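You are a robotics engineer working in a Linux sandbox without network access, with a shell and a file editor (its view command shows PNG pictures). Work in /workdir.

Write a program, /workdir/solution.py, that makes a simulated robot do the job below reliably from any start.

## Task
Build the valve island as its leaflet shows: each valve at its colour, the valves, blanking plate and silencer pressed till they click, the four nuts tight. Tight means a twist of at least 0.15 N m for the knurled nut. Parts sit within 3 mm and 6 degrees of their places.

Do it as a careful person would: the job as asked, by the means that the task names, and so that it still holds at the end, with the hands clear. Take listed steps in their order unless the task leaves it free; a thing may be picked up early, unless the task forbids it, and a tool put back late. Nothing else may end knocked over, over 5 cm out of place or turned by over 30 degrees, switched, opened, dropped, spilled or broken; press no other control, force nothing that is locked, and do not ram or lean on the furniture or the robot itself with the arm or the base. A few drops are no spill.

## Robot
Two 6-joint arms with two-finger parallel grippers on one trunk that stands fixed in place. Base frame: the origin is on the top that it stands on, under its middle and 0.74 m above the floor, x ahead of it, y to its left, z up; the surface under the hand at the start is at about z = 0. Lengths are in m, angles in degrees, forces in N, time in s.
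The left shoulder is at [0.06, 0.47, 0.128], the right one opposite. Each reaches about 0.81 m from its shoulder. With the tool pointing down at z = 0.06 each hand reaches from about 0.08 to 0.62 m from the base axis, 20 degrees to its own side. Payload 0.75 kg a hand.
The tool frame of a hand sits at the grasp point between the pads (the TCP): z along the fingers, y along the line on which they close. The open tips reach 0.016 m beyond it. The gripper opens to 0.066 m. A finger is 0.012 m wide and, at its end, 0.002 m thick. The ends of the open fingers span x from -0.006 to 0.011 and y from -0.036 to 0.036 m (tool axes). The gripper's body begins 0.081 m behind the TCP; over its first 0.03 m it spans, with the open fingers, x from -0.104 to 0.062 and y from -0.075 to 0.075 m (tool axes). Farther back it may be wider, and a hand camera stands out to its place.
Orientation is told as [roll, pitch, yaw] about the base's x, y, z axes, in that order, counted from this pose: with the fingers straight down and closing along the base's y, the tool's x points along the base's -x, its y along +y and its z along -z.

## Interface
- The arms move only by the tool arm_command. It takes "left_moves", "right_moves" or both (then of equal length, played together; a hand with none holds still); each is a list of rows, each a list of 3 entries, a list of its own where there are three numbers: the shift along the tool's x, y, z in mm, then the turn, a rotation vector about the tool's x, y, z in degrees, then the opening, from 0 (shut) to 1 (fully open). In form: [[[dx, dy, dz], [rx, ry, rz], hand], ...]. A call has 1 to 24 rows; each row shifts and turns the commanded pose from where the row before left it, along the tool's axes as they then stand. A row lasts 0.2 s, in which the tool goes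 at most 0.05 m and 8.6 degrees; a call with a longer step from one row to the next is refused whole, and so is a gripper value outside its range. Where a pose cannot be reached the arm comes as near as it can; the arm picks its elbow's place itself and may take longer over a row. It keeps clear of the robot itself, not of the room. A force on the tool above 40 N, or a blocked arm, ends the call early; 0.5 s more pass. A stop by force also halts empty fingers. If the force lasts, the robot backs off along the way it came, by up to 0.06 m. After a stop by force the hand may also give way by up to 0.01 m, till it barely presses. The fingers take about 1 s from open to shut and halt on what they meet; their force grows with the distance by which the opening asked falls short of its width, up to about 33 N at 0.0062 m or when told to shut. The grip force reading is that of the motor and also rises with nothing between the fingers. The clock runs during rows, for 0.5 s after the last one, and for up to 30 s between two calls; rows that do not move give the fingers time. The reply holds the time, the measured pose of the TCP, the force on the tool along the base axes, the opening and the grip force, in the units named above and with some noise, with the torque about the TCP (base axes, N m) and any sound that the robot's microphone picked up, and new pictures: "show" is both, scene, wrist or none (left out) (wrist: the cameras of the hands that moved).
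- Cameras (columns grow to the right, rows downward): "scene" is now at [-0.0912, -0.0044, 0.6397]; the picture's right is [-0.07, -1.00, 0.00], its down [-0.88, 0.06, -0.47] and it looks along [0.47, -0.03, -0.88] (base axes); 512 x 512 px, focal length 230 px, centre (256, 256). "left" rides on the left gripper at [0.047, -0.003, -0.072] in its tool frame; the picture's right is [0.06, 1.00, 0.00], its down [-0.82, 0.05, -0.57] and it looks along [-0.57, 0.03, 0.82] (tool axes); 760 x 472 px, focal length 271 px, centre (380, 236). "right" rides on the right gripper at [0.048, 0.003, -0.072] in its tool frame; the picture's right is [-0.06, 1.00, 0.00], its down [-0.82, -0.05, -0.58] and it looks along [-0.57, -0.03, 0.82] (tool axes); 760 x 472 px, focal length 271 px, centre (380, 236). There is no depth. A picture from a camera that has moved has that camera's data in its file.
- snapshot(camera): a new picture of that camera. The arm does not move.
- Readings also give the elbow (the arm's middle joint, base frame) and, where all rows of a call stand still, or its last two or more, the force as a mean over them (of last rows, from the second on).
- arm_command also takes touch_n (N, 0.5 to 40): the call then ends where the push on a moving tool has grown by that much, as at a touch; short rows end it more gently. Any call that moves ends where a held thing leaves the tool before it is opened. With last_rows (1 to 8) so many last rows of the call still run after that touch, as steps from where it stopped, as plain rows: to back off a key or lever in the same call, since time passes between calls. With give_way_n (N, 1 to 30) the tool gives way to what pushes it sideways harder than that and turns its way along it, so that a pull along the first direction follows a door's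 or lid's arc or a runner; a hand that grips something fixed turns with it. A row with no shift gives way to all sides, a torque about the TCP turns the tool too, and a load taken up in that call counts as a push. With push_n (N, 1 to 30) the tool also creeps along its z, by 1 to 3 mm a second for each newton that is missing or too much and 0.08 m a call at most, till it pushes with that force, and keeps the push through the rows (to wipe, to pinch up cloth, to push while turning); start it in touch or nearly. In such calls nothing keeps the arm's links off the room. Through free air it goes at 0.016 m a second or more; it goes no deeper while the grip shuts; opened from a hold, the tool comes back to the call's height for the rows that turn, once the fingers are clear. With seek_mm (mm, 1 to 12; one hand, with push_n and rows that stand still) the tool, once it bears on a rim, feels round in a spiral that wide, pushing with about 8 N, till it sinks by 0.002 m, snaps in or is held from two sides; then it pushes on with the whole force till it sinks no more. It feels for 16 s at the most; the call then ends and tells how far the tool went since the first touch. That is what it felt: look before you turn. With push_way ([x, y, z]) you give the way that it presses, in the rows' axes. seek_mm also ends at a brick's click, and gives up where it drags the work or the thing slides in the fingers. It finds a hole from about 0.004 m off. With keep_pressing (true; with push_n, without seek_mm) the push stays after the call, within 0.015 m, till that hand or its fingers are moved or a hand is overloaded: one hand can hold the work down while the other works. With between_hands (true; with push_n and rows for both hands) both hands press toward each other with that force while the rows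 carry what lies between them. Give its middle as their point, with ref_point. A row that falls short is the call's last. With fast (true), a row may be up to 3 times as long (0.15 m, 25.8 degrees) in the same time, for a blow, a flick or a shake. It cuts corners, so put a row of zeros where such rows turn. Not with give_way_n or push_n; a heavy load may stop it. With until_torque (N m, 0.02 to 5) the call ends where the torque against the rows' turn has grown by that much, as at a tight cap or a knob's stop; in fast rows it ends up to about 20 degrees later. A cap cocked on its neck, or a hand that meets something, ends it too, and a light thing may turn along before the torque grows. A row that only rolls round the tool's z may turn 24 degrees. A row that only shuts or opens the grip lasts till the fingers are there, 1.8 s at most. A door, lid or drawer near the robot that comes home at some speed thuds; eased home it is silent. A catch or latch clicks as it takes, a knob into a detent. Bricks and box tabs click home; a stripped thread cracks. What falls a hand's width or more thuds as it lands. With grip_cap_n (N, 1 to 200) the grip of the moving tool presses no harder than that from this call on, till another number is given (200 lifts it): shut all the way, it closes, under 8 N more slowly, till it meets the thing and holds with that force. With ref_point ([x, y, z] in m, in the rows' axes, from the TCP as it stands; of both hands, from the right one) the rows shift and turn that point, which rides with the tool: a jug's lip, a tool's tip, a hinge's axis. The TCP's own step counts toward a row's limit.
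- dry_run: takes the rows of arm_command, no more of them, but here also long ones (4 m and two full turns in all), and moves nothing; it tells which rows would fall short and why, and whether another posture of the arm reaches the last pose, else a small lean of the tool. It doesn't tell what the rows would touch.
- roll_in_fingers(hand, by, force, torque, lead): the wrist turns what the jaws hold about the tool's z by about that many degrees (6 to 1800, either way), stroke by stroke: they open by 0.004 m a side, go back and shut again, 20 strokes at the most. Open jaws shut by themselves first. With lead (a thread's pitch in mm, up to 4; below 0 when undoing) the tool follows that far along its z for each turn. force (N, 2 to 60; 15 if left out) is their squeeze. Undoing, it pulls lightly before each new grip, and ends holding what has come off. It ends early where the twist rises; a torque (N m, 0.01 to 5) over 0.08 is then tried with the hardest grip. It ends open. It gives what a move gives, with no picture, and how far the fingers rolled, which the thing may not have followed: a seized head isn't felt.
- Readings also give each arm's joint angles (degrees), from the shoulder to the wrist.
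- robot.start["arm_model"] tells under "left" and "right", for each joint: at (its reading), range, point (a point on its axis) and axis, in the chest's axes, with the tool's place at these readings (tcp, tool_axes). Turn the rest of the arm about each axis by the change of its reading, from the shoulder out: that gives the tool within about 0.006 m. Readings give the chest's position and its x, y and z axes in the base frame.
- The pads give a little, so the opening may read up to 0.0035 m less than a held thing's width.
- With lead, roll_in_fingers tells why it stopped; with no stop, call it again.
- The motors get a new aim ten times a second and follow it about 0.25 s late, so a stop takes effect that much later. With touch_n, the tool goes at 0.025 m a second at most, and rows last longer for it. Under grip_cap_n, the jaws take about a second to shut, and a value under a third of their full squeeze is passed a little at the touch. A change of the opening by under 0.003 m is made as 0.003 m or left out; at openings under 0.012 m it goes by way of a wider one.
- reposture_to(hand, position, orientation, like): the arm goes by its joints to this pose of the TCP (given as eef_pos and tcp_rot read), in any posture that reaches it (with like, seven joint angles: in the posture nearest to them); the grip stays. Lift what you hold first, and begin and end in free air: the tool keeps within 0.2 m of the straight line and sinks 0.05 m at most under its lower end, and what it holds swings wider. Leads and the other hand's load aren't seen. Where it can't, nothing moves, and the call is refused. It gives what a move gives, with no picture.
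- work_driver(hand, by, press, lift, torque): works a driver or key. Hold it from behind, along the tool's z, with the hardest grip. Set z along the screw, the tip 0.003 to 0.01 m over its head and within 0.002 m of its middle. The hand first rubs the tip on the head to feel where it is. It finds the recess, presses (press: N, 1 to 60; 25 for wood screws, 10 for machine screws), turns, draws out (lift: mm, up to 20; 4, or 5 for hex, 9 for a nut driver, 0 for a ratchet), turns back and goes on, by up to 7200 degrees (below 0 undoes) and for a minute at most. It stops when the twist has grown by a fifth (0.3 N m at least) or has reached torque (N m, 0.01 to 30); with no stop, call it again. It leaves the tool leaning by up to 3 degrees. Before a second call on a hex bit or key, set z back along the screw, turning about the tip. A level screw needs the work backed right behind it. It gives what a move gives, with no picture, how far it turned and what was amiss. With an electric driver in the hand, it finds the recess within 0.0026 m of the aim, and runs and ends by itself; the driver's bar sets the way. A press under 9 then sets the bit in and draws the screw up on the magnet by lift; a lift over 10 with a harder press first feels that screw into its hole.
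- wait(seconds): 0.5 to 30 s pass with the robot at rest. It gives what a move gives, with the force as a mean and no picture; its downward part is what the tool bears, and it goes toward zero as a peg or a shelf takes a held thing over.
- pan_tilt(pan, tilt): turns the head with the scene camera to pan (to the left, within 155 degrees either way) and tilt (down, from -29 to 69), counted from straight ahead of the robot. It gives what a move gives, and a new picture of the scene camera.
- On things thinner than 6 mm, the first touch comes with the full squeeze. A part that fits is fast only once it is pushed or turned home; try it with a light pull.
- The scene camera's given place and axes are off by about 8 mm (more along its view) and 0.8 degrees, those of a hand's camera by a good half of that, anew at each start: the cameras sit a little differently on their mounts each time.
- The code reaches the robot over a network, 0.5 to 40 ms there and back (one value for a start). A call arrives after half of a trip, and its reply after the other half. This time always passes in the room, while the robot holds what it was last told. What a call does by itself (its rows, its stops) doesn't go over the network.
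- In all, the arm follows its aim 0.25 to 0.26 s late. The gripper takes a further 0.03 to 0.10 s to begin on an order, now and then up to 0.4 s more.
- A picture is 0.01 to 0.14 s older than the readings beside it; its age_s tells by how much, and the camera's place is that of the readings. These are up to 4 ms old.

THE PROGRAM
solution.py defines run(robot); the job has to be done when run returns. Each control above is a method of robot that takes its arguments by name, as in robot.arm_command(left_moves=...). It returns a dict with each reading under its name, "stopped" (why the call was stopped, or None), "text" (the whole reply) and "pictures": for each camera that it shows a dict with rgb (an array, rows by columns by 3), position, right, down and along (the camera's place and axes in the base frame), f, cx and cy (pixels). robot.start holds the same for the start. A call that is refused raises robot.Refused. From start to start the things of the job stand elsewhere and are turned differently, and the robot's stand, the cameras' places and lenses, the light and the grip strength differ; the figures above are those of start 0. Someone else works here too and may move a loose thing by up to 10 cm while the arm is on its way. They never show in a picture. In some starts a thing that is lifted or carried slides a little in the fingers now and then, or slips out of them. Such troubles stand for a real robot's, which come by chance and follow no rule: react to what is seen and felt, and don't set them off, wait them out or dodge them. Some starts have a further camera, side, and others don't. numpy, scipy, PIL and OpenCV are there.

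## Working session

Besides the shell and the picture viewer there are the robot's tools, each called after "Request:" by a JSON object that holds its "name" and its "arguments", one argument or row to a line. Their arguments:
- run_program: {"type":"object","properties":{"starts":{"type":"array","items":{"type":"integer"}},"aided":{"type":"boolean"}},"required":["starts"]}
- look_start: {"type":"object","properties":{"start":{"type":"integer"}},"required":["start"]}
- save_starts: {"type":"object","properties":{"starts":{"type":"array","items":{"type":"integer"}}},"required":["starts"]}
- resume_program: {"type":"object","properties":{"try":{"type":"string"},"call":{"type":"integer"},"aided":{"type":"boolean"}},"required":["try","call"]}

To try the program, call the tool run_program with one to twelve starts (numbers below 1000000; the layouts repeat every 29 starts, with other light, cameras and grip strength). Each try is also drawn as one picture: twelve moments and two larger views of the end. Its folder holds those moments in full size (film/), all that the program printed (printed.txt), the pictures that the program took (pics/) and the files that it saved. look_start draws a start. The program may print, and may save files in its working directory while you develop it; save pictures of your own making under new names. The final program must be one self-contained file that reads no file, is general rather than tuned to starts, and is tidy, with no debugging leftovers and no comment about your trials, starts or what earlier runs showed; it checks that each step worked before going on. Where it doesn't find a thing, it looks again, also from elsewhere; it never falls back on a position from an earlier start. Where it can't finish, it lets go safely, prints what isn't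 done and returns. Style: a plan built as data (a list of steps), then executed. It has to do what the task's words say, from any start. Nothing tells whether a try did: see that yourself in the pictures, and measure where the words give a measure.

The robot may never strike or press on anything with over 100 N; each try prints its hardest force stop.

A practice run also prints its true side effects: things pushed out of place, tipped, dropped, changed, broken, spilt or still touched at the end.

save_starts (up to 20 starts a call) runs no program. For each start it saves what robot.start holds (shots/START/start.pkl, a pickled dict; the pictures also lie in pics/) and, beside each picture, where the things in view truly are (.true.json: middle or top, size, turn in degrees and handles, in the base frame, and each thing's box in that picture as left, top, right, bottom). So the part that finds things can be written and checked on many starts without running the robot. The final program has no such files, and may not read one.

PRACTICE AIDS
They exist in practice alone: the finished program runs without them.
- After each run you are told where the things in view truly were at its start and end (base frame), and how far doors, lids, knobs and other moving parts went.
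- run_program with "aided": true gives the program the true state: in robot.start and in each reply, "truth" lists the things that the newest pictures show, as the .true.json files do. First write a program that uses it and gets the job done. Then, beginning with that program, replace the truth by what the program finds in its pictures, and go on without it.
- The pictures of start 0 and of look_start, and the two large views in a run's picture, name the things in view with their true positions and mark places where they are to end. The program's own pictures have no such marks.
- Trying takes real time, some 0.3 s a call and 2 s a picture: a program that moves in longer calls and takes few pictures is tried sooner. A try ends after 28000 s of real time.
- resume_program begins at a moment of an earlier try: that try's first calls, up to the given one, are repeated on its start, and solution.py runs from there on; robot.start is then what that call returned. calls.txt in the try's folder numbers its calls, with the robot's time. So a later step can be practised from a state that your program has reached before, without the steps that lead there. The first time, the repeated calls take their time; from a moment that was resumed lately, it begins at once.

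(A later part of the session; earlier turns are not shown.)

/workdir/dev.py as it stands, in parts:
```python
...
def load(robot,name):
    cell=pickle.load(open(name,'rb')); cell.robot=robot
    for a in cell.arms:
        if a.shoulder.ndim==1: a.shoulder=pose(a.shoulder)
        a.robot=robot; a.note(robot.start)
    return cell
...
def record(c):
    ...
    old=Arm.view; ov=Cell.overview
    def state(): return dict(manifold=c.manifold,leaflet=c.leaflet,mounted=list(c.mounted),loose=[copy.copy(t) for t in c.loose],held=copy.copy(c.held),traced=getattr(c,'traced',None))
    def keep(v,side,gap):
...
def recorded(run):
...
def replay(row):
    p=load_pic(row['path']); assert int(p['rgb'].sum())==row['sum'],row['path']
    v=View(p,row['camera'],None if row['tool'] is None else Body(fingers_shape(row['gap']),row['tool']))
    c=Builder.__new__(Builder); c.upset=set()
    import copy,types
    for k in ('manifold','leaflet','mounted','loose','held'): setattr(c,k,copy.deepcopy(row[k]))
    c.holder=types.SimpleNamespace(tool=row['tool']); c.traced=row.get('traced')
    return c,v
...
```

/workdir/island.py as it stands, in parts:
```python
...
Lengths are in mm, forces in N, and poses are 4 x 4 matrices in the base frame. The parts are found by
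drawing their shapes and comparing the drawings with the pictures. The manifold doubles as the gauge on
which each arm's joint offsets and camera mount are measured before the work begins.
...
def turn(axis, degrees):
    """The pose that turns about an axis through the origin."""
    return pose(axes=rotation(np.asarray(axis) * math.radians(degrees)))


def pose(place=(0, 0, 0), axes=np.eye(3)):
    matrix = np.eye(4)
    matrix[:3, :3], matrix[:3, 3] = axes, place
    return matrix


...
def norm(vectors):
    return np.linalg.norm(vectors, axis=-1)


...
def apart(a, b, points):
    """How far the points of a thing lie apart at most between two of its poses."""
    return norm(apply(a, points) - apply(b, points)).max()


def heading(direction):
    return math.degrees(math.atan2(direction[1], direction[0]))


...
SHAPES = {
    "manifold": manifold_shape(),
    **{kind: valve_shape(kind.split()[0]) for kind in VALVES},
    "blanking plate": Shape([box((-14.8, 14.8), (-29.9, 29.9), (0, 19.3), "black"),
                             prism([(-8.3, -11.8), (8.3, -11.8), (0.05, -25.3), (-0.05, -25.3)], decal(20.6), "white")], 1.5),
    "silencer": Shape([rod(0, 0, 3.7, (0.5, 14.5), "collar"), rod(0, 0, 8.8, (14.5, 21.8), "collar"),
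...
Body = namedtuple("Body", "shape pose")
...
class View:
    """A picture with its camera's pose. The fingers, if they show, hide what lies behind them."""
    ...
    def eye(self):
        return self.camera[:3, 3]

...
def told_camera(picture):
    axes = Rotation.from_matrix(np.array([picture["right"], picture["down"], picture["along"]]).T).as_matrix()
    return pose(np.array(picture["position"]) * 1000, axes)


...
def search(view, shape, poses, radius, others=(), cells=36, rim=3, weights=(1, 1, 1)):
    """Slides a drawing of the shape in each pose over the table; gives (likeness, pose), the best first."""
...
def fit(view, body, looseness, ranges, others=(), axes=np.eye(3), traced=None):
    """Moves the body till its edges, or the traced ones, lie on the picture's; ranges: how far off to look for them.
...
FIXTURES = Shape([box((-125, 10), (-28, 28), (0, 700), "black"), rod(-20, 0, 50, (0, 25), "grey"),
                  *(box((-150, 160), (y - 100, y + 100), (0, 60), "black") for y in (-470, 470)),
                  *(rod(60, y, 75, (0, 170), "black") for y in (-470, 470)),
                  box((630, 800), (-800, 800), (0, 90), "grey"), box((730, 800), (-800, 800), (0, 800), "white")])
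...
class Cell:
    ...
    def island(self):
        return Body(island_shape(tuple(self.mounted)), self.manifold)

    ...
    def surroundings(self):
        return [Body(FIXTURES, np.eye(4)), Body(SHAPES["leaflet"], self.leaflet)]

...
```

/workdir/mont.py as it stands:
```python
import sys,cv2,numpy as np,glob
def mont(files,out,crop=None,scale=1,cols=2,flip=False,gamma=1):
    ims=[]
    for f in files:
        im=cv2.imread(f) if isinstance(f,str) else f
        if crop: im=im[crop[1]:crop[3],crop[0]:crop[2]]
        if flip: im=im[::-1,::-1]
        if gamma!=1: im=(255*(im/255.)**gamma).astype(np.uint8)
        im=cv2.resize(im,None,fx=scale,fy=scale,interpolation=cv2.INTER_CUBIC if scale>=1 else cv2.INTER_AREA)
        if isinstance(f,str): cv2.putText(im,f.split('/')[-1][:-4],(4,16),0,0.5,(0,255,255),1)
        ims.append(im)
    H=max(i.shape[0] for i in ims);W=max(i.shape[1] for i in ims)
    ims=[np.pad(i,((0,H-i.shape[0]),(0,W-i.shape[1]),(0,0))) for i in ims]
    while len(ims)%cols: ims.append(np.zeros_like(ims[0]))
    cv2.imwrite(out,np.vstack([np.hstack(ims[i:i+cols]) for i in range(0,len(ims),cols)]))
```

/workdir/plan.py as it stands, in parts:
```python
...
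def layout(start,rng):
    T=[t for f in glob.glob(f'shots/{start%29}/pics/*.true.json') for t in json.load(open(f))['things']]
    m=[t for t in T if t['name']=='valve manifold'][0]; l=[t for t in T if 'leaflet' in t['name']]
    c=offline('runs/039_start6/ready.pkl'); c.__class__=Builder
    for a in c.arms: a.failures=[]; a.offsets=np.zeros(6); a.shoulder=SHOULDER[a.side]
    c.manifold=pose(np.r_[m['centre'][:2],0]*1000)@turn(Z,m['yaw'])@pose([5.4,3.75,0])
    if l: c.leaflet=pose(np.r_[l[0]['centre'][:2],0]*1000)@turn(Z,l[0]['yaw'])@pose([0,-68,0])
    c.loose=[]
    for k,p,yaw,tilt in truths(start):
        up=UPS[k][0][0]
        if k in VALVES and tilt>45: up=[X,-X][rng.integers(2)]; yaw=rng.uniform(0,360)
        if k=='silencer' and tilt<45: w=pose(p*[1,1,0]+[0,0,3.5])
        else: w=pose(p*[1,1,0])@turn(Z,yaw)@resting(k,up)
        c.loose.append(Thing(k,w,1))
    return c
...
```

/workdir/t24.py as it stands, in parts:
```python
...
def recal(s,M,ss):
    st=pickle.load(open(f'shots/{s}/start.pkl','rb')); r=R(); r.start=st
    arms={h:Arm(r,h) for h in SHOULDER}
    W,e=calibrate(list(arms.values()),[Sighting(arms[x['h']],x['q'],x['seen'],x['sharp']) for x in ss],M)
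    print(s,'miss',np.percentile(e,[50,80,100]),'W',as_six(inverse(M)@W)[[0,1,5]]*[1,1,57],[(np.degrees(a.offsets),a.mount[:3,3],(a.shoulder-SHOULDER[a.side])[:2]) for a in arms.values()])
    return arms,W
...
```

View /workdir/runs/044_start21/film.png

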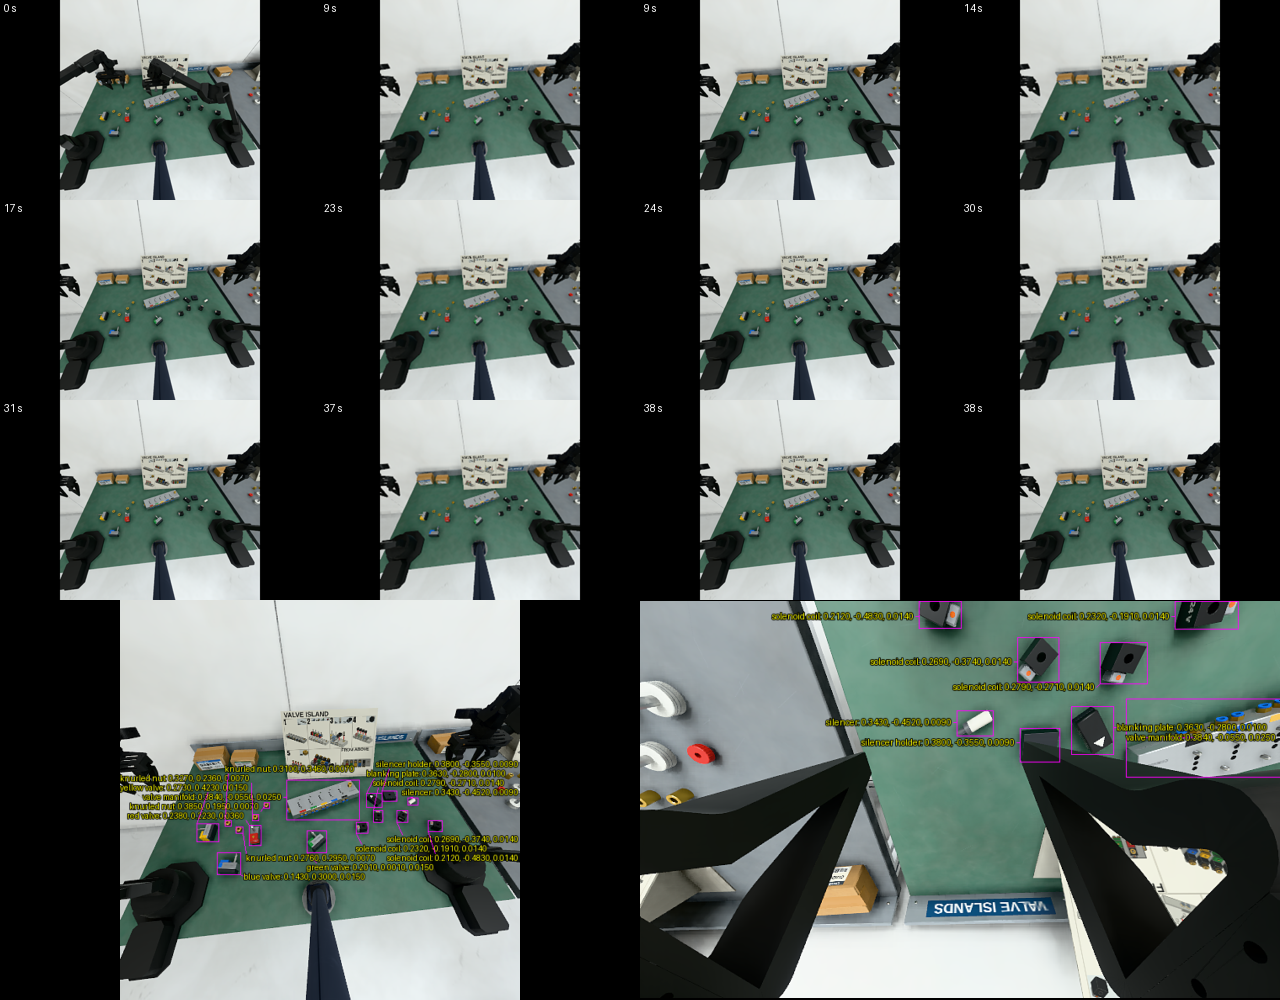

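```bash
cd /workdir && python - <<'E'
from dev import *
rows=recorded('runs/044_start21')
for r in rows[:3]: print(r['manifold'][:2,3],heading(r['manifold'][:3,0]),r['leaflet'][:2,3],heading(r['leaflet'][:3,0]))
c,v=replay(rows[0]); shape=c.island.shape
poses = [pose([270, -40, 0]) @ turn(Z, yaw) for yaw in range(0, 360, 10)]
for l,w in search(v, shape, poses, 280, c.surroundings()[:1], cells=40)[:8]: print(round(l,2),w[:2,3],heading(w[:3,0]))
cv2.imwrite('v/a.png',cv2.resize(v.rgb[150:400,60:460,::-1],None,fx=3,fy=3,interpolation=cv2.INTER_CUBIC))
E
```

```text
[270. -40.] 0.0 [400. -50.] -90.0
[ 547.34 -154.74] 88.92538471449006 [ 399.57 -114.78] -69.0
[ 547.37 -152.8 ] 88.90550631893446 [ 399.57 -114.78] -69.0
0.71 [ 546.76 -174.18] 90.0
0.69 [ 546.76 -174.18] -90.00000000000001
0.66 [ 538.37 -174.18] 100.0
0.65 [ 529.98 -249.66] 140.0
0.65 [ 521.6  -182.57] 110.0
0.65 [ 555.14 -174.18] 80.0
0.64 [ 529.98 -174.18] -80.00000000000003
0.64 [ 555.14 -174.18] -100.0
```

```bash
cd /workdir && ls shots | wc -l; cat > t61.py <<'E'
from dev import *
shape=SHAPES['manifold']; FIX=[Body(FIXTURES,np.eye(4))]
def cands(v):
    poses = [pose([270, -40, 0]) @ turn(Z, yaw) for yaw in range(0, 360, 10)]; masked=list(FIX); out=[]
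    for _ in range(3):
        l0,rough=search(v, shape, poses, 280, masked, cells=40)[0]
        fine=[rough @ turn(Z, yaw + flip) for yaw in (-5, 0, 5) for flip in (0, 180)]
        l1,where=search(v, shape, fine, 25, cells=100)[0]
        seen=fit(v, Body(shape, where), [8, 8, 0.1, 0.1, 0.1, 3], (3, 2, 2))
        out.append((l0,l1,seen.quality,seen.pose)); masked.append(Body(shape,rough))
    return out
def truth(s):
    T=[t for f in glob.glob(f'shots/{s%29}/pics/*.true.json') for t in json.load(open(f))['things']]
    m=[t for t in T if t['name']=='valve manifold'][0]; return pose(np.r_[m['centre'][:2],0]*1000)@turn(Z,m['yaw'])@pose([5.4,3.75,0])
views=[(int(r.split('start')[1]),replay(recorded(r)[0])[1]) for r in sorted(glob.glob('runs/044*'))+sorted(glob.glob('runs/039*'))]
for s in range(29):
    p=pickle.load(open(f'shots/{s}/start.pkl','rb'))['pictures']['scene']; views.append((s,View(p,told_camera(p))))
for s,v in views:
    t=truth(s); print(s,' | '.join('%.2f %.2f %.2f %s'%(a,b,q,'OK' if apart(w,t,shape.corners)<45 else 'flip' if norm((w-t)[:3,3])<45 else '--') for a,b,q,w in cands(v)),flush=True)
E
time python t61.py
```

```text
29
21 0.71 0.74 0.48 -- | 0.65 0.22 0.06 -- | 0.56 0.56 0.00 --
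3 0.92 0.91 0.99 OK | 0.78 0.74 0.53 -- | 0.67 0.44 0.14 --
6 0.86 0.90 0.91 OK | 0.75 0.77 0.50 -- | 0.66 0.76 0.30 --
8 0.91 0.88 0.98 OK | 0.78 0.75 0.33 -- | 0.66 0.59 0.18 --
1 0.89 0.89 0.98 OK | 0.82 0.71 0.51 -- | 0.63 0.72 0.50 --
3 0.92 0.91 0.99 OK | 0.78 0.74 0.53 -- | 0.67 0.44 0.14 --
4 0.88 0.91 1.00 OK | 0.81 0.77 0.50 -- | 0.61 0.73 0.18 --
5 0.92 0.91 0.88 OK | 0.82 0.80 0.51 -- | 0.68 0.53 0.10 --
6 0.86 0.90 0.91 OK | 0.75 0.77 0.50 -- | 0.66 0.76 0.30 --
7 0.91 0.92 0.79 OK | 0.77 0.77 0.55 -- | 0.65 0.81 0.47 --
0 0.91 0.90 0.98 OK | 0.63 0.49 0.22 -- | 0.60 0.15 0.02 --
1 0.89 0.89 0.98 OK | 0.75 0.67 0.56 -- | 0.63 0.19 0.07 --
2 0.70 0.94 0.98 OK | 0.67 0.52 0.54 -- | 0.64 0.53 0.02 --
3 0.91 0.90 0.99 OK | 0.66 0.38 0.14 -- | 0.73 0.14 0.20 --
4 0.87 0.91 1.00 OK | 0.73 0.67 0.49 -- | 0.59 0.63 0.49 --
5 0.85 0.92 0.87 OK | 0.68 0.47 0.10 -- | 0.74 0.08 0.00 --
6 0.86 0.90 0.91 OK | 0.76 0.77 0.50 -- | 0.66 0.74 0.34 --
7 0.89 0.91 0.78 OK | 0.63 0.34 0.10 -- | 0.56 0.21 0.10 --
8 0.90 0.88 0.99 OK | 0.68 0.68 0.47 -- | 0.56 0.19 0.01 --
9 0.91 0.91 0.98 OK | 0.76 0.74 0.53 -- | 0.51 0.72 0.48 --
10 0.87 0.91 0.95 OK | 0.76 0.77 0.53 -- | 0.79 0.72 0.26 --
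11 0.94 0.95 0.98 OK | 0.68 0.74 0.50 -- | 0.67 0.31 0.12 --
12 0.88 0.87 0.93 OK | 0.67 0.47 0.08 -- | 0.74 0.26 0.08 --
13 0.90 0.89 0.94 OK | 0.63 0.18 0.01 -- | 0.54 0.56 0.35 --
14 0.81 0.86 0.82 OK | 0.67 0.20 0.15 -- | 0.63 0.57 0.42 --
15 0.92 0.92 0.98 OK | 0.81 0.78 0.52 -- | 0.66 0.76 0.57 --
16 0.92 0.92 0.96 OK | 0.66 0.25 0.10 -- | 0.62 0.52 0.06 --
17 0.88 0.90 0.87 OK | 0.61 0.28 0.00 -- | 0.56 0.33 0.10 --
18 0.90 0.86 0.98 OK | 0.78 0.70 0.55 -- | 0.63 0.70 0.50 --
19 0.87 0.90 0.92 OK | 0.56 0.50 0.60 -- | 0.55 0.21 0.08 --
20 0.91 0.90 0.97 OK | 0.82 0.80 0.50 -- | 0.69 0.79 0.37 --
21 0.64 0.20 0.12 -- | 0.56 0.56 0.00 -- | 0.56 0.53 0.01 --
22 0.87 0.90 0.97 OK | 0.65 0.50 0.52 -- | 0.62 0.18 0.02 --
23 0.89 0.92 0.95 OK | 0.78 0.73 0.53 -- | 0.66 0.69 0.52 --
24 0.86 0.90 0.85 OK | 0.59 0.24 0.17 -- | 0.57 0.16 0.07 --
25 0.91 0.93 0.95 OK | 0.65 0.68 0.55 -- | 0.64 0.33 0.04 --
26 0.93 0.90 0.97 OK | 0.75 0.65 0.56 -- | 0.63 0.25 0.07 --
27 0.71 0.85 0.93 OK | 0.62 0.22 0.14 -- | 0.54 0.51 0.02 --
28 0.88 0.84 0.94 OK | 0.66 0.63 0.54 -- | 0.64 0.25 0.12 --
real	1m45.074s
user	1m40.124s
sys	0m3.868s
```

```bash
cd /workdir && ls && wc -l src/*.py && cat build.sh full.sh from.sh show.sh && cat src/a_geometry.py src/b_shapes.py
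```

```text
__pycache__
base.py
build.sh
cands0.pkl
cands1.pkl
closeviews.pkl
dev.py
feat.pkl
from.sh
full.sh
good.pkl
isl.py
island.py
kin.py
last.py
metro.pkl
mkset.py
mont.py
o1.txt
o2.txt
pics
plan.py
plot.py
refine.py
runs
set.pkl
shots
show.sh
sight.pkl
solution.py
src
src_043
start0
sub.py
t1.py
t10.py
t11.py
t12.py
t13.py
t14.py
t15.py
t16.py
t17.py
t18.py
t19.py
t2.py
t20.py
t21.py
t22.py
t23.py
t24.py
t25.py
t26.py
t27.py
t28.py
t29.py
t3.py
t30.py
t31.py
t32.py
t33.py
t34.py
t35.py
t36.py
t37.py
t38.py
t4.py
t40.py
t41.py
t42.py
t43.py
t44.py
t45.py
t46.py
t47.py
t48.py
t49.py
t5.py
t50.py
t51.py
t52.py
t53.py
t54.py
t55.py
t56.py
t57.py
t58.py
t59.py
t6.py
t60.py
t61.py
t7.py
t8.py
t9.py
v
wide.pkl
wide0.pkl
  137 src/a_geometry.py
  212 src/b_shapes.py
  331 src/c_vision.py
  248 src/d_arm.py
   86 src/e_room.py
  259 src/f_cell.py
  139 src/g_grips.py
  196 src/h_work.py
  244 src/i_mount.py
   60 src/j_run.py
   25 src/z_log.py
 1937 total
cd /workdir; cat src/*.py > island.py
cd /workdir; sh build.sh; printf "import sys; sys.path.insert(0,'/workdir')\nfrom dev import *\n" > solution.py
# usage: from.sh RUN MARK [last step]  -> writes solution.py that goes on after that mark
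R=/workdir/runs/$1; T=$(grep "MARK $2 " $R/out.txt | awk '{print $3}'); grep " $T s wait" $R/calls.txt
cat > /workdir/solution.py <<EE
import sys; sys.path.insert(0,'/workdir')
from dev import *
def run(robot):
    c=fitter(robot,'$R/$2.pkl')
    if '$3': del I.PLAN[[s.name for s in PLAN].index('$3')+1:]
    work(c)
EE
# usage: show.sh RUN [from pattern] [lines]
python3 - "$@" <<'P'
import sys,re
run=sys.argv[1]; pat=sys.argv[2] if len(sys.argv)>2 else ''; n=int(sys.argv[3]) if len(sys.argv)>3 else 10**6
out=[]; view=''; on=not pat
for l in open(f'/workdir/runs/{run}/out.txt'):
    l=l.rstrip()
    if l.startswith('#view'): view='#'+l.split()[1]+' '; continue
    if pat and pat in l: on=True
    if not on or re.match(r'\s+miss|\s+sank|\s+lowered|gauge|   push',l): continue
    l=re.sub(r'np.float\d+','',l); l=re.sub(r' +',' ',l).replace('time_s: ','').replace('; the commanded pose is now the measured one','').replace(' (the readings are from after the stop)','')
    l=re.sub(r'(-?\d+\.\d\d*)(?=[ \],])',lambda m:m.group(1),l).replace('[ ','[').replace(' ]',']')
    l=re.sub(r'\[([-\d. ]+)\]',lambda m:'['+' '.join(('%.1f'%float(x)).replace('-0.0','0').replace('.0','') for x in m.group(1).split())+']',l)
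    if re.match(r' (held|island|slid|rel)',l) and out and re.match(r'#',out[-1]) and not view: out[-1]+=l; continue
    if l.startswith(' stroke') and out and out[-1].startswith(' strokes'): out[-1]+=' '+'/'.join(l.split()[1:3]); continue
    if l.startswith(' stroke'): l=' strokes '+'/'.join(l.split()[1:3])
    out.append((view+l.strip() if view else l)[:230]); view=''
print('\n'.join(out[:n]))
P
"""Builds the valve island.

Lengths are in mm, forces in N, and poses are 4 x 4 matrices in the base frame. The parts are found by
drawing their shapes and comparing the drawings with the pictures. The manifold doubles as the gauge on
which each arm's joint offsets and camera mount are measured before the work begins.
"""
import functools
import itertools
import math
from collections import namedtuple

import cv2
import numpy as np
from scipy.optimize import least_squares
from scipy.spatial.transform import Rotation

cv2.setNumThreads(1)


# ---------------------------------------------------------------- poses

X, Y, Z = np.eye(3)


def rotation(vector):
    """The matrix of a rotation vector in radians."""
    return cv2.Rodrigues(np.array(vector, float))[0]


def turn(axis, degrees):
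    """The pose that turns about an axis through the origin."""
    return pose(axes=rotation(np.asarray(axis) * math.radians(degrees)))


def pose(place=(0, 0, 0), axes=np.eye(3)):
    matrix = np.eye(4)
    matrix[:3, :3], matrix[:3, 3] = axes, place
    return matrix


def inverse(matrix):
    return pose(-matrix[:3, :3].T @ matrix[:3, 3], matrix[:3, :3].T)


def apply(matrix, points):
    return np.asarray(points) @ matrix[:3, :3].T + matrix[:3, 3]


def as_pose(six):
    """The pose of a shift and a rotation vector."""
    return pose(six[:3], rotation(six[3:]))


def as_six(matrix):
    return np.r_[matrix[:3, 3], Rotation.from_matrix(matrix[:3, :3]).as_rotvec()]


def norm(vectors):
    return np.linalg.norm(vectors, axis=-1)


def unit(vectors):
    return vectors / (norm(vectors)[..., None] + 1e-12)


def angle(a, b):
    """The angle between two directions, in degrees."""
    return math.degrees(math.acos(np.clip(unit(a) @ unit(b), -1, 1)))


def lattice(radius, spacing, u, v):
    """Shifts along two directions that fill a square."""
    ticks = np.arange(-(radius // spacing), radius // spacing + 1) * spacing
    return np.array([a * u + b * v for a in ticks for b in ticks])


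def apart(a, b, points):
    """How far the points of a thing lie apart at most between two of its poses."""
    return norm(apply(a, points) - apply(b, points)).max()


def heading(direction):
    return math.degrees(math.atan2(direction[1], direction[0]))


# ---------------------------------------------------------------- the arms' kinematics

SHOULDER = {"left": pose([60, 470, 128]), "right": pose([60, -470, 128])}
JOINT_SIGNS = {"left": np.array([-1, 1, 1, -1, 1, -1]), "right": np.ones(6)}
UPPER_ARM, FOREARM, HAND = np.array([59.55, 0, 300]), 300.0, 200.0
TOOL_ON_FLANGE = np.array([[0, 0, 1.0], [0, 1, 0], [-1, 0, 0]])
FINGERS_DOWN = np.diag([-1.0, 1, -1])
JOINT_LIMITS = np.radians([[-165, -95, 22, -150, 12, -170], [165, 67, 170, 150, 123, 170]])


def chain(shoulder, joints):
    """The tool's pose, and the places of the elbow and the wrist."""
    waist = rotation(Z * joints[0])
    upper = waist @ rotation(Y * joints[1])
    fore = upper @ rotation(Y * (joints[2] - math.pi / 2))
    rolled = fore @ rotation(X * joints[3])
    hand = rolled @ rotation(Y * joints[4])
    elbow = upper @ UPPER_ARM
    wrist = elbow + fore[:, 0] * FOREARM
    tool = pose(wrist + hand[:, 0] * HAND, hand @ rotation(X * joints[5]) @ TOOL_ON_FLANGE)
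    return shoulder @ tool, apply(shoulder, elbow), apply(shoulder, wrist)


def forward(shoulder, joints):
    return chain(shoulder, joints)[0]


def backward(shoulder, tools):
    """The joint angles, elbow up, for one pose of the tool or an array of them; nan beyond the reach."""
    tools = inverse(shoulder) @ tools
    wrist = tools[..., :3, 3] - HAND * tools[..., :3, 2]
    upper, span = norm(UPPER_ARM), norm(wrist)
    span = np.where((span > 20) & (span < upper + FOREARM), span, np.nan)
    crook = math.atan2(UPPER_ARM[0], UPPER_ARM[2])
    waist = np.arctan2(wrist[..., 1], wrist[..., 0])
    lift = (np.arctan2(norm(wrist[..., :2]), wrist[..., 2]) - crook
            - np.arccos((upper ** 2 + span ** 2 - FOREARM ** 2) / (2 * upper * span)))
    elbow = math.pi + crook - np.arccos((upper ** 2 + FOREARM ** 2 - span ** 2) / (2 * upper * FOREARM))
    pitch = lift + elbow - math.pi / 2
    ahead = np.stack([np.cos(waist) * np.cos(pitch), np.sin(waist) * np.cos(pitch), -np.sin(pitch)], -1)
    left = np.stack([-np.sin(waist), np.cos(waist), 0 * waist], -1)
    m = np.stack([ahead, left, np.cross(ahead, left)], -2) @ tools[..., :3, :3] @ TOOL_ON_FLANGE.T
    return np.stack([waist, lift, elbow, np.arctan2(m[..., 1, 0], -m[..., 2, 0]),
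                     np.arccos(np.clip(m[..., 0, 0], -1, 1)), np.arctan2(m[..., 0, 1], m[..., 0, 2])], -1)


def slack(joints):
    """How far the joint that is nearest to its limit is from it, in degrees; below zero where it can't be."""
    room = np.minimum(joints - JOINT_LIMITS[0], JOINT_LIMITS[1] - joints).min(-1)
    return np.degrees(np.nan_to_num(room, nan=-1))


# ---------------------------------------------------------------- the shapes of the things

# A paint is the colour of a face that looks up and that of an upright one, which mirrors the mat.
MAT = np.array([70, 112, 90], np.float32)
PAINT = {
    "black": ((42, 40, 42), (20, 27, 24)), "hole": ((10, 12, 10), (10, 12, 10)),
    "silver": ((165, 165, 165), (70, 88, 78)), "steel": ((175, 175, 172), (140, 145, 140)),
    "grey": ((130, 130, 132), (85, 95, 90)), "collar": ((85, 85, 87), (55, 62, 58)),
    "white": ((215, 212, 200), (150, 160, 145)), "brass": ((200, 155, 55), (100, 90, 25)),
    "orange": ((235, 110, 55), (170, 85, 40)), "red": ((210, 45, 38), (135, 35, 28)),
    "green": ((45, 150, 62), (22, 100, 35)), "yellow": ((235, 180, 45), (160, 130, 25)),
    "blue": ((35, 105, 210), (18, 72, 135)),
}
# Eight corners, the four lower ones first; a radius makes it an upright rod; exact: its edges are fitted.
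Solid = namedtuple("Solid", "corners radius paint exact")
FACES = np.array([(0, 1, 2, 3), (4, 5, 6, 7), (0, 1, 5, 4), (1, 2, 6, 5), (2, 3, 7, 6), (3, 0, 4, 7)])
EDGES = [(4, 5), (5, 6), (6, 7), (7, 4), (0, 1), (1, 2), (2, 3), (3, 0), (0, 4), (1, 5), (2, 6), (3, 7)]


def prism(outline, z, paint, exact=True, radius=0):
    return Solid(np.array([(x, y, level) for level in z for x, y in outline], float), radius, paint, exact)


def box(x, y, z, paint, exact=True, radius=0):
    return prism([(x[0], y[0]), (x[1], y[0]), (x[1], y[1]), (x[0], y[1])], z, paint, exact, radius)


def rod(x, y, radius, z, paint, exact=True):
    return box((x - radius, x + radius), (y - radius, y + radius), z, paint, exact, radius)


def decal(level):
    """The heights of a print on a face."""
    return level, level + 0.05


def hull(solid):
    """Sixteen points that span the solid."""
    if not solid.radius:
        return np.vstack([solid.corners] * 2)
    x, y, _ = solid.corners.mean(0)
    return np.array([(x + solid.radius * math.cos(a), y + solid.radius * math.sin(a), z)
                     for z in solid.corners[[0, 4], 2] for a in np.arange(8) * math.pi / 4])


class Shape:
    """Convex solids in a thing's own frame: they can be drawn, and give points along their edges."""

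    def __init__(self, solids, spacing=2.0):
        self.solids, self.spacing = solids, spacing
        corners = np.array([s.corners for s in solids])
        self.low, self.high = corners.min(1), corners.max(1)
        self.centres = corners.mean(1)
        self.middle = (self.low.min(0) + self.high.max(0)) / 2
        self.size = self.high.max(0) - self.low.min(0)
        faces = corners[:, FACES]
        normals = unit(np.cross(faces[:, :, 2] - faces[:, :, 0], faces[:, :, 3] - faces[:, :, 1]))
        self.normals = normals * np.sign((normals * (faces.mean(2) - self.centres[:, None])).sum(2))[..., None]
        self.levels = (self.normals * faces.mean(2)).sum(2)
        self.radii = np.array([s.radius for s in solids], float)
        self.paints = np.array([PAINT[s.paint] for s in solids], np.float32)
        self.bulky = self.high[:, 2] - self.low[:, 2] > 0.5
        self.hulls = np.array([hull(s) for s, bulky in zip(solids, self.bulky) if bulky])
        self.corners = self.hulls.reshape(-1, 3)
        rows = [row for index, s in enumerate(solids) if s.exact for row in self._edges_of(index, s)]
        self.edges = np.array(rows).reshape(-1, 7)

    def _edges_of(self, index, solid):
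        if solid.radius:
            count = max(8, round(2 * math.pi * solid.radius / self.spacing))
            for z in (self.high[index, 2], self.low[index, 2])[:1 + int(self.bulky[index])]:
                for a in np.arange(count) * 2 * math.pi / count:
                    out = np.array([math.cos(a), math.sin(a), 0])
                    yield (*(np.r_[self.centres[index, :2], z] + solid.radius * out), -out[1], out[0], 0, index)
            return
        for i, j in EDGES[:12 if self.bulky[index] else 4]:
            a, b = solid.corners[[i, j]]
            count = int(norm(b - a) / self.spacing)
            for share in np.linspace(0, 1, count + 1)[1:-1]:
                yield (*(a + (b - a) * share), *unit(b - a), index)

    def outline(self, eye):
        """Rows of point, tangent and solid along all edges, with the rods' outlines as seen from the eye."""
        rows = [self.edges]
        for index in np.flatnonzero((self.radii > 0) & self.bulky):
            toward, radius = (eye - self.centres[index])[:2], self.radii[index]
            if self.solids[index].exact and norm(toward) > 1.5 * radius:
                for sign in (-1, 1):
                    a = math.atan2(toward[1], toward[0]) + sign * math.acos(radius / norm(toward))
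                    x, y = self.centres[index, :2] + radius * np.array([math.cos(a), math.sin(a)])
                    heights = np.arange(self.low[index, 2] + 1, self.high[index, 2] - 0.9, self.spacing)
                    rows += [[(x, y, z, 0, 0, 1, index)] for z in heights]
        return np.vstack(rows)

    def hit(self, eye, rays):
        """For each ray: how far along it the shape begins (inf if nowhere), the solid there and its normal."""
        toward = (rays @ self.normals.reshape(-1, 3).T).reshape(len(rays), -1, 6).astype(np.float32)
        toward[np.abs(toward) < 1e-9] = 1e-9
        reach = (self.levels - self.normals @ eye).astype(np.float32) / toward
        entries = np.where(toward < 0, reach, -np.inf)
        face = entries.argmax(2)
        enter, leave = entries.max(2), np.where(toward > 0, reach, np.inf).min(2)
        round_ = np.flatnonzero(self.radii)
        if len(round_):
            offset = eye[:2] - self.centres[round_, :2]
            a, b = (rays[:, :2] ** 2).sum(1)[:, None] + 1e-12, rays[:, :2] @ offset.T
            root = b * b - a * ((offset ** 2).sum(1) - self.radii[round_] ** 2)
            half = np.sqrt(np.maximum(root, 0))
            near = np.where(root > 0, (-b - half) / a, np.inf)
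            face[:, round_] = np.where(near > enter[:, round_], 6, face[:, round_])
            enter[:, round_] = np.maximum(enter[:, round_], near)
            leave[:, round_] = np.minimum(leave[:, round_], (-b + half) / a)
        enter[(enter >= leave) | (enter <= 0)] = np.inf
        solid = enter.argmin(1)
        every = np.arange(len(rays))
        depth, face = enter[every, solid], face[every, solid]
        normal = self.normals[solid, face % 6]
        wall = (face == 6) & np.isfinite(depth)
        normal[wall] = unit((eye + rays[wall] * depth[wall, None] - self.centres[solid[wall]]) * [1, 1, 0])
        return depth, solid, normal

    def clearance(self, points):
        """How far each point is from the boxes round the solids."""
        gaps = np.maximum(self.low[self.bulky] - points[:, None], points[:, None] - self.high[self.bulky])
        return (norm(np.maximum(gaps, 0)) + np.minimum(gaps.max(2), 0)).min(1)


TOP = 34.0  # the manifold's top above the table
STATIONS = {"red": -110, "green": -62, "yellow": -14, "blue": 34, "black": 82}
PORT = np.array([132, 8, 49.5])
PIN_HEIGHT, STEM_Y, BODY_TOP, STEM_TOP, COIL_HEIGHT = 10.0, 14.0, 32.0, 72.0, 28.0
VALVES = [f"{paint} valve" for paint in ("red", "green", "yellow", "blue")]


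def manifold_shape():
    solids = [box((-154.2, 154.2), (-41.5, 41.5), (0, TOP), "silver"),
              box((-165, -154), (-8, 8), (9, 25), "brass", False),
              rod(*PORT[:2], 9.4, (TOP, PORT[2]), "brass"), rod(*PORT[:2], 4.5, decal(PORT[2]), "hole", False)]
    for paint, x in STATIONS.items():
        solids += [box((x - 14, x + 14), (-41.5, -32.8), decal(TOP), paint),
                   box((x - 16, x + 16), (-49, -41.5), (11, 23), "collar", False)]
        solids += [rod(x - 4, y, 3, decal(TOP), "hole") for y in (-9, 0, 9)]
        solids += [rod(x + dx, y, 3, (TOP, TOP + PIN_HEIGHT), "steel", False) for dx, y in ((0, -20), (7, 20))]
    return Shape(solids, 4.0)


def valve_shape(paint):
    return Shape([box((-14.9, 14.9), (-30, 30), (0, 11.5), "black"), box((-14.9, 14.9), (-30, 30), (11.5, 31.5), "silver"),
                  box((-15.1, 15.1), (-30.1, -19.5), (13, 30.5), paint, False),
                  box((-14, 14), (-29.7, -2.6), (31.5, 41), paint), rod(0, -16.1, 3.9, decal(41.8), "brass"),
                  rod(0, STEM_Y, 4.35, (31.5, 60), "steel"), rod(0, STEM_Y, 3.9, (60, STEM_TOP), "steel")], 1.5)


def leaflet_shape(length):
    """The leaning sheet, as strips so that the boxes round them follow it."""
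    strips = [box((-210, 210), (0, 2), (low, min(low + 35, length)), "white") for low in range(0, length, 35)]
    return Shape([strip._replace(corners=apply(turn(X, -27), strip.corners)) for strip in strips], 8.0)


SHAPES = {
    "manifold": manifold_shape(),
    **{kind: valve_shape(kind.split()[0]) for kind in VALVES},
    "blanking plate": Shape([box((-14.8, 14.8), (-29.9, 29.9), (0, 19.3), "black"),
                             prism([(-8.3, -11.8), (8.3, -11.8), (0.05, -25.3), (-0.05, -25.3)], decal(20.6), "white")], 1.5),
    "silencer": Shape([rod(0, 0, 3.7, (0.5, 14.5), "collar"), rod(0, 0, 8.8, (14.5, 21.8), "collar"),
                       rod(0, 0, 8.6, (21.8, 53.3), "white")], 1.5),
    "coil": Shape([box((-13.9, 13.9), (-13.9, 13.9), (0, COIL_HEIGHT), "black"),
                   rod(0, 0, 5.05, decal(COIL_HEIGHT), "hole"), rod(0, 0, 5.05, decal(-0.05), "hole"),
                   box((-8.3, 8.3), (13.9, 25.7), (5, 24.5), "grey"), rod(0, 19.9, 2.8, decal(25.5), "orange")], 1.5),
    "nut": Shape([rod(0, 0, 11.25, (3.5, 13.9), "brass"), rod(0, 0, 8, (0, 3.5), "brass", False),
                  rod(0, 0, 4.1, decal(14), "hole"), rod(0, 0, 4.1, decal(-0.05), "hole")], 1.0),
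    "holder": Shape([box((-25, 25), (-22.4, 22.4), (0, 18), "black"), rod(0, 0, 4.6, decal(18), "hole")]),
    "leaflet": leaflet_shape(297), "leaflet's foot": leaflet_shape(70),
}
FEET = [((-15, 0), 75), ((60, 470), 130), ((60, -470), 130)]  # where the robot stands on the mat
ROUND = ("nut", "silencer")
# For each kind of loose thing, the directions in its own frame that may point up: the usual ones, the others.
UPS = {
    **{kind: ([Z, X, -X], [Y, -Y, np.array([0, 35, -40])]) for kind in VALVES},
    "blanking plate": ([Z], [-Z, X, -X, Y, -Y]), "coil": ([Z], [-Z, X, -X, Y]),
    "silencer": ([Y], [-Z]), "nut": ([Z], [-Z, Y]), "holder": ([Z], []),
}


def resting(kind, up):
    """The pose in which the thing lies on the table with that side up and its middle over the origin."""
    shape, axis = SHAPES[kind], np.cross(up, Z)
    turned = turn(unit(axis) if norm(axis) > 1e-6 else X, angle(up, Z))
    middle = apply(turned, shape.middle)
    return pose([-middle[0], -middle[1], -apply(turned, shape.corners)[:, 2].min()]) @ turned


@functools.cache
def island_shape(mounted):
    """The manifold with the parts of these steps on it."""
    parts = [solid._replace(corners=solid.corners + step.seat) for step in mounted for solid in SHAPES[step.kind].solids]
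    return Shape(SHAPES["manifold"].solids + parts, 4.0)


def fingers_shape(gap):
    """The two fingers in the tool's frame: a wedge each, and its bulky root."""
    solids = []
    for s in (-1, 1):
        y = s * gap / 2
        wedge = [(18.8, y + s * 3.8, -39.4), (-20.5, y + s * 3.5, -39.4), (-20.5, y + s * 20.5, -39.4),
                 (18.8, y + s * 20.8, -39.4), (7.3, y - s * 0.6, 15.5), (-2.8, y - s * 0.6, 15.9),
                 (-2.8, y + s * 0.4, 15.9), (7.3, y + s * 0.4, 15.5)]
        solids += [Solid(np.array(wedge), 0, "black", True),
                   box((-30, 29), sorted((y + s * 2.5, y + s * 25)), (-70, -38), "black", False)]
    return Shape(solids, 1.5)
```

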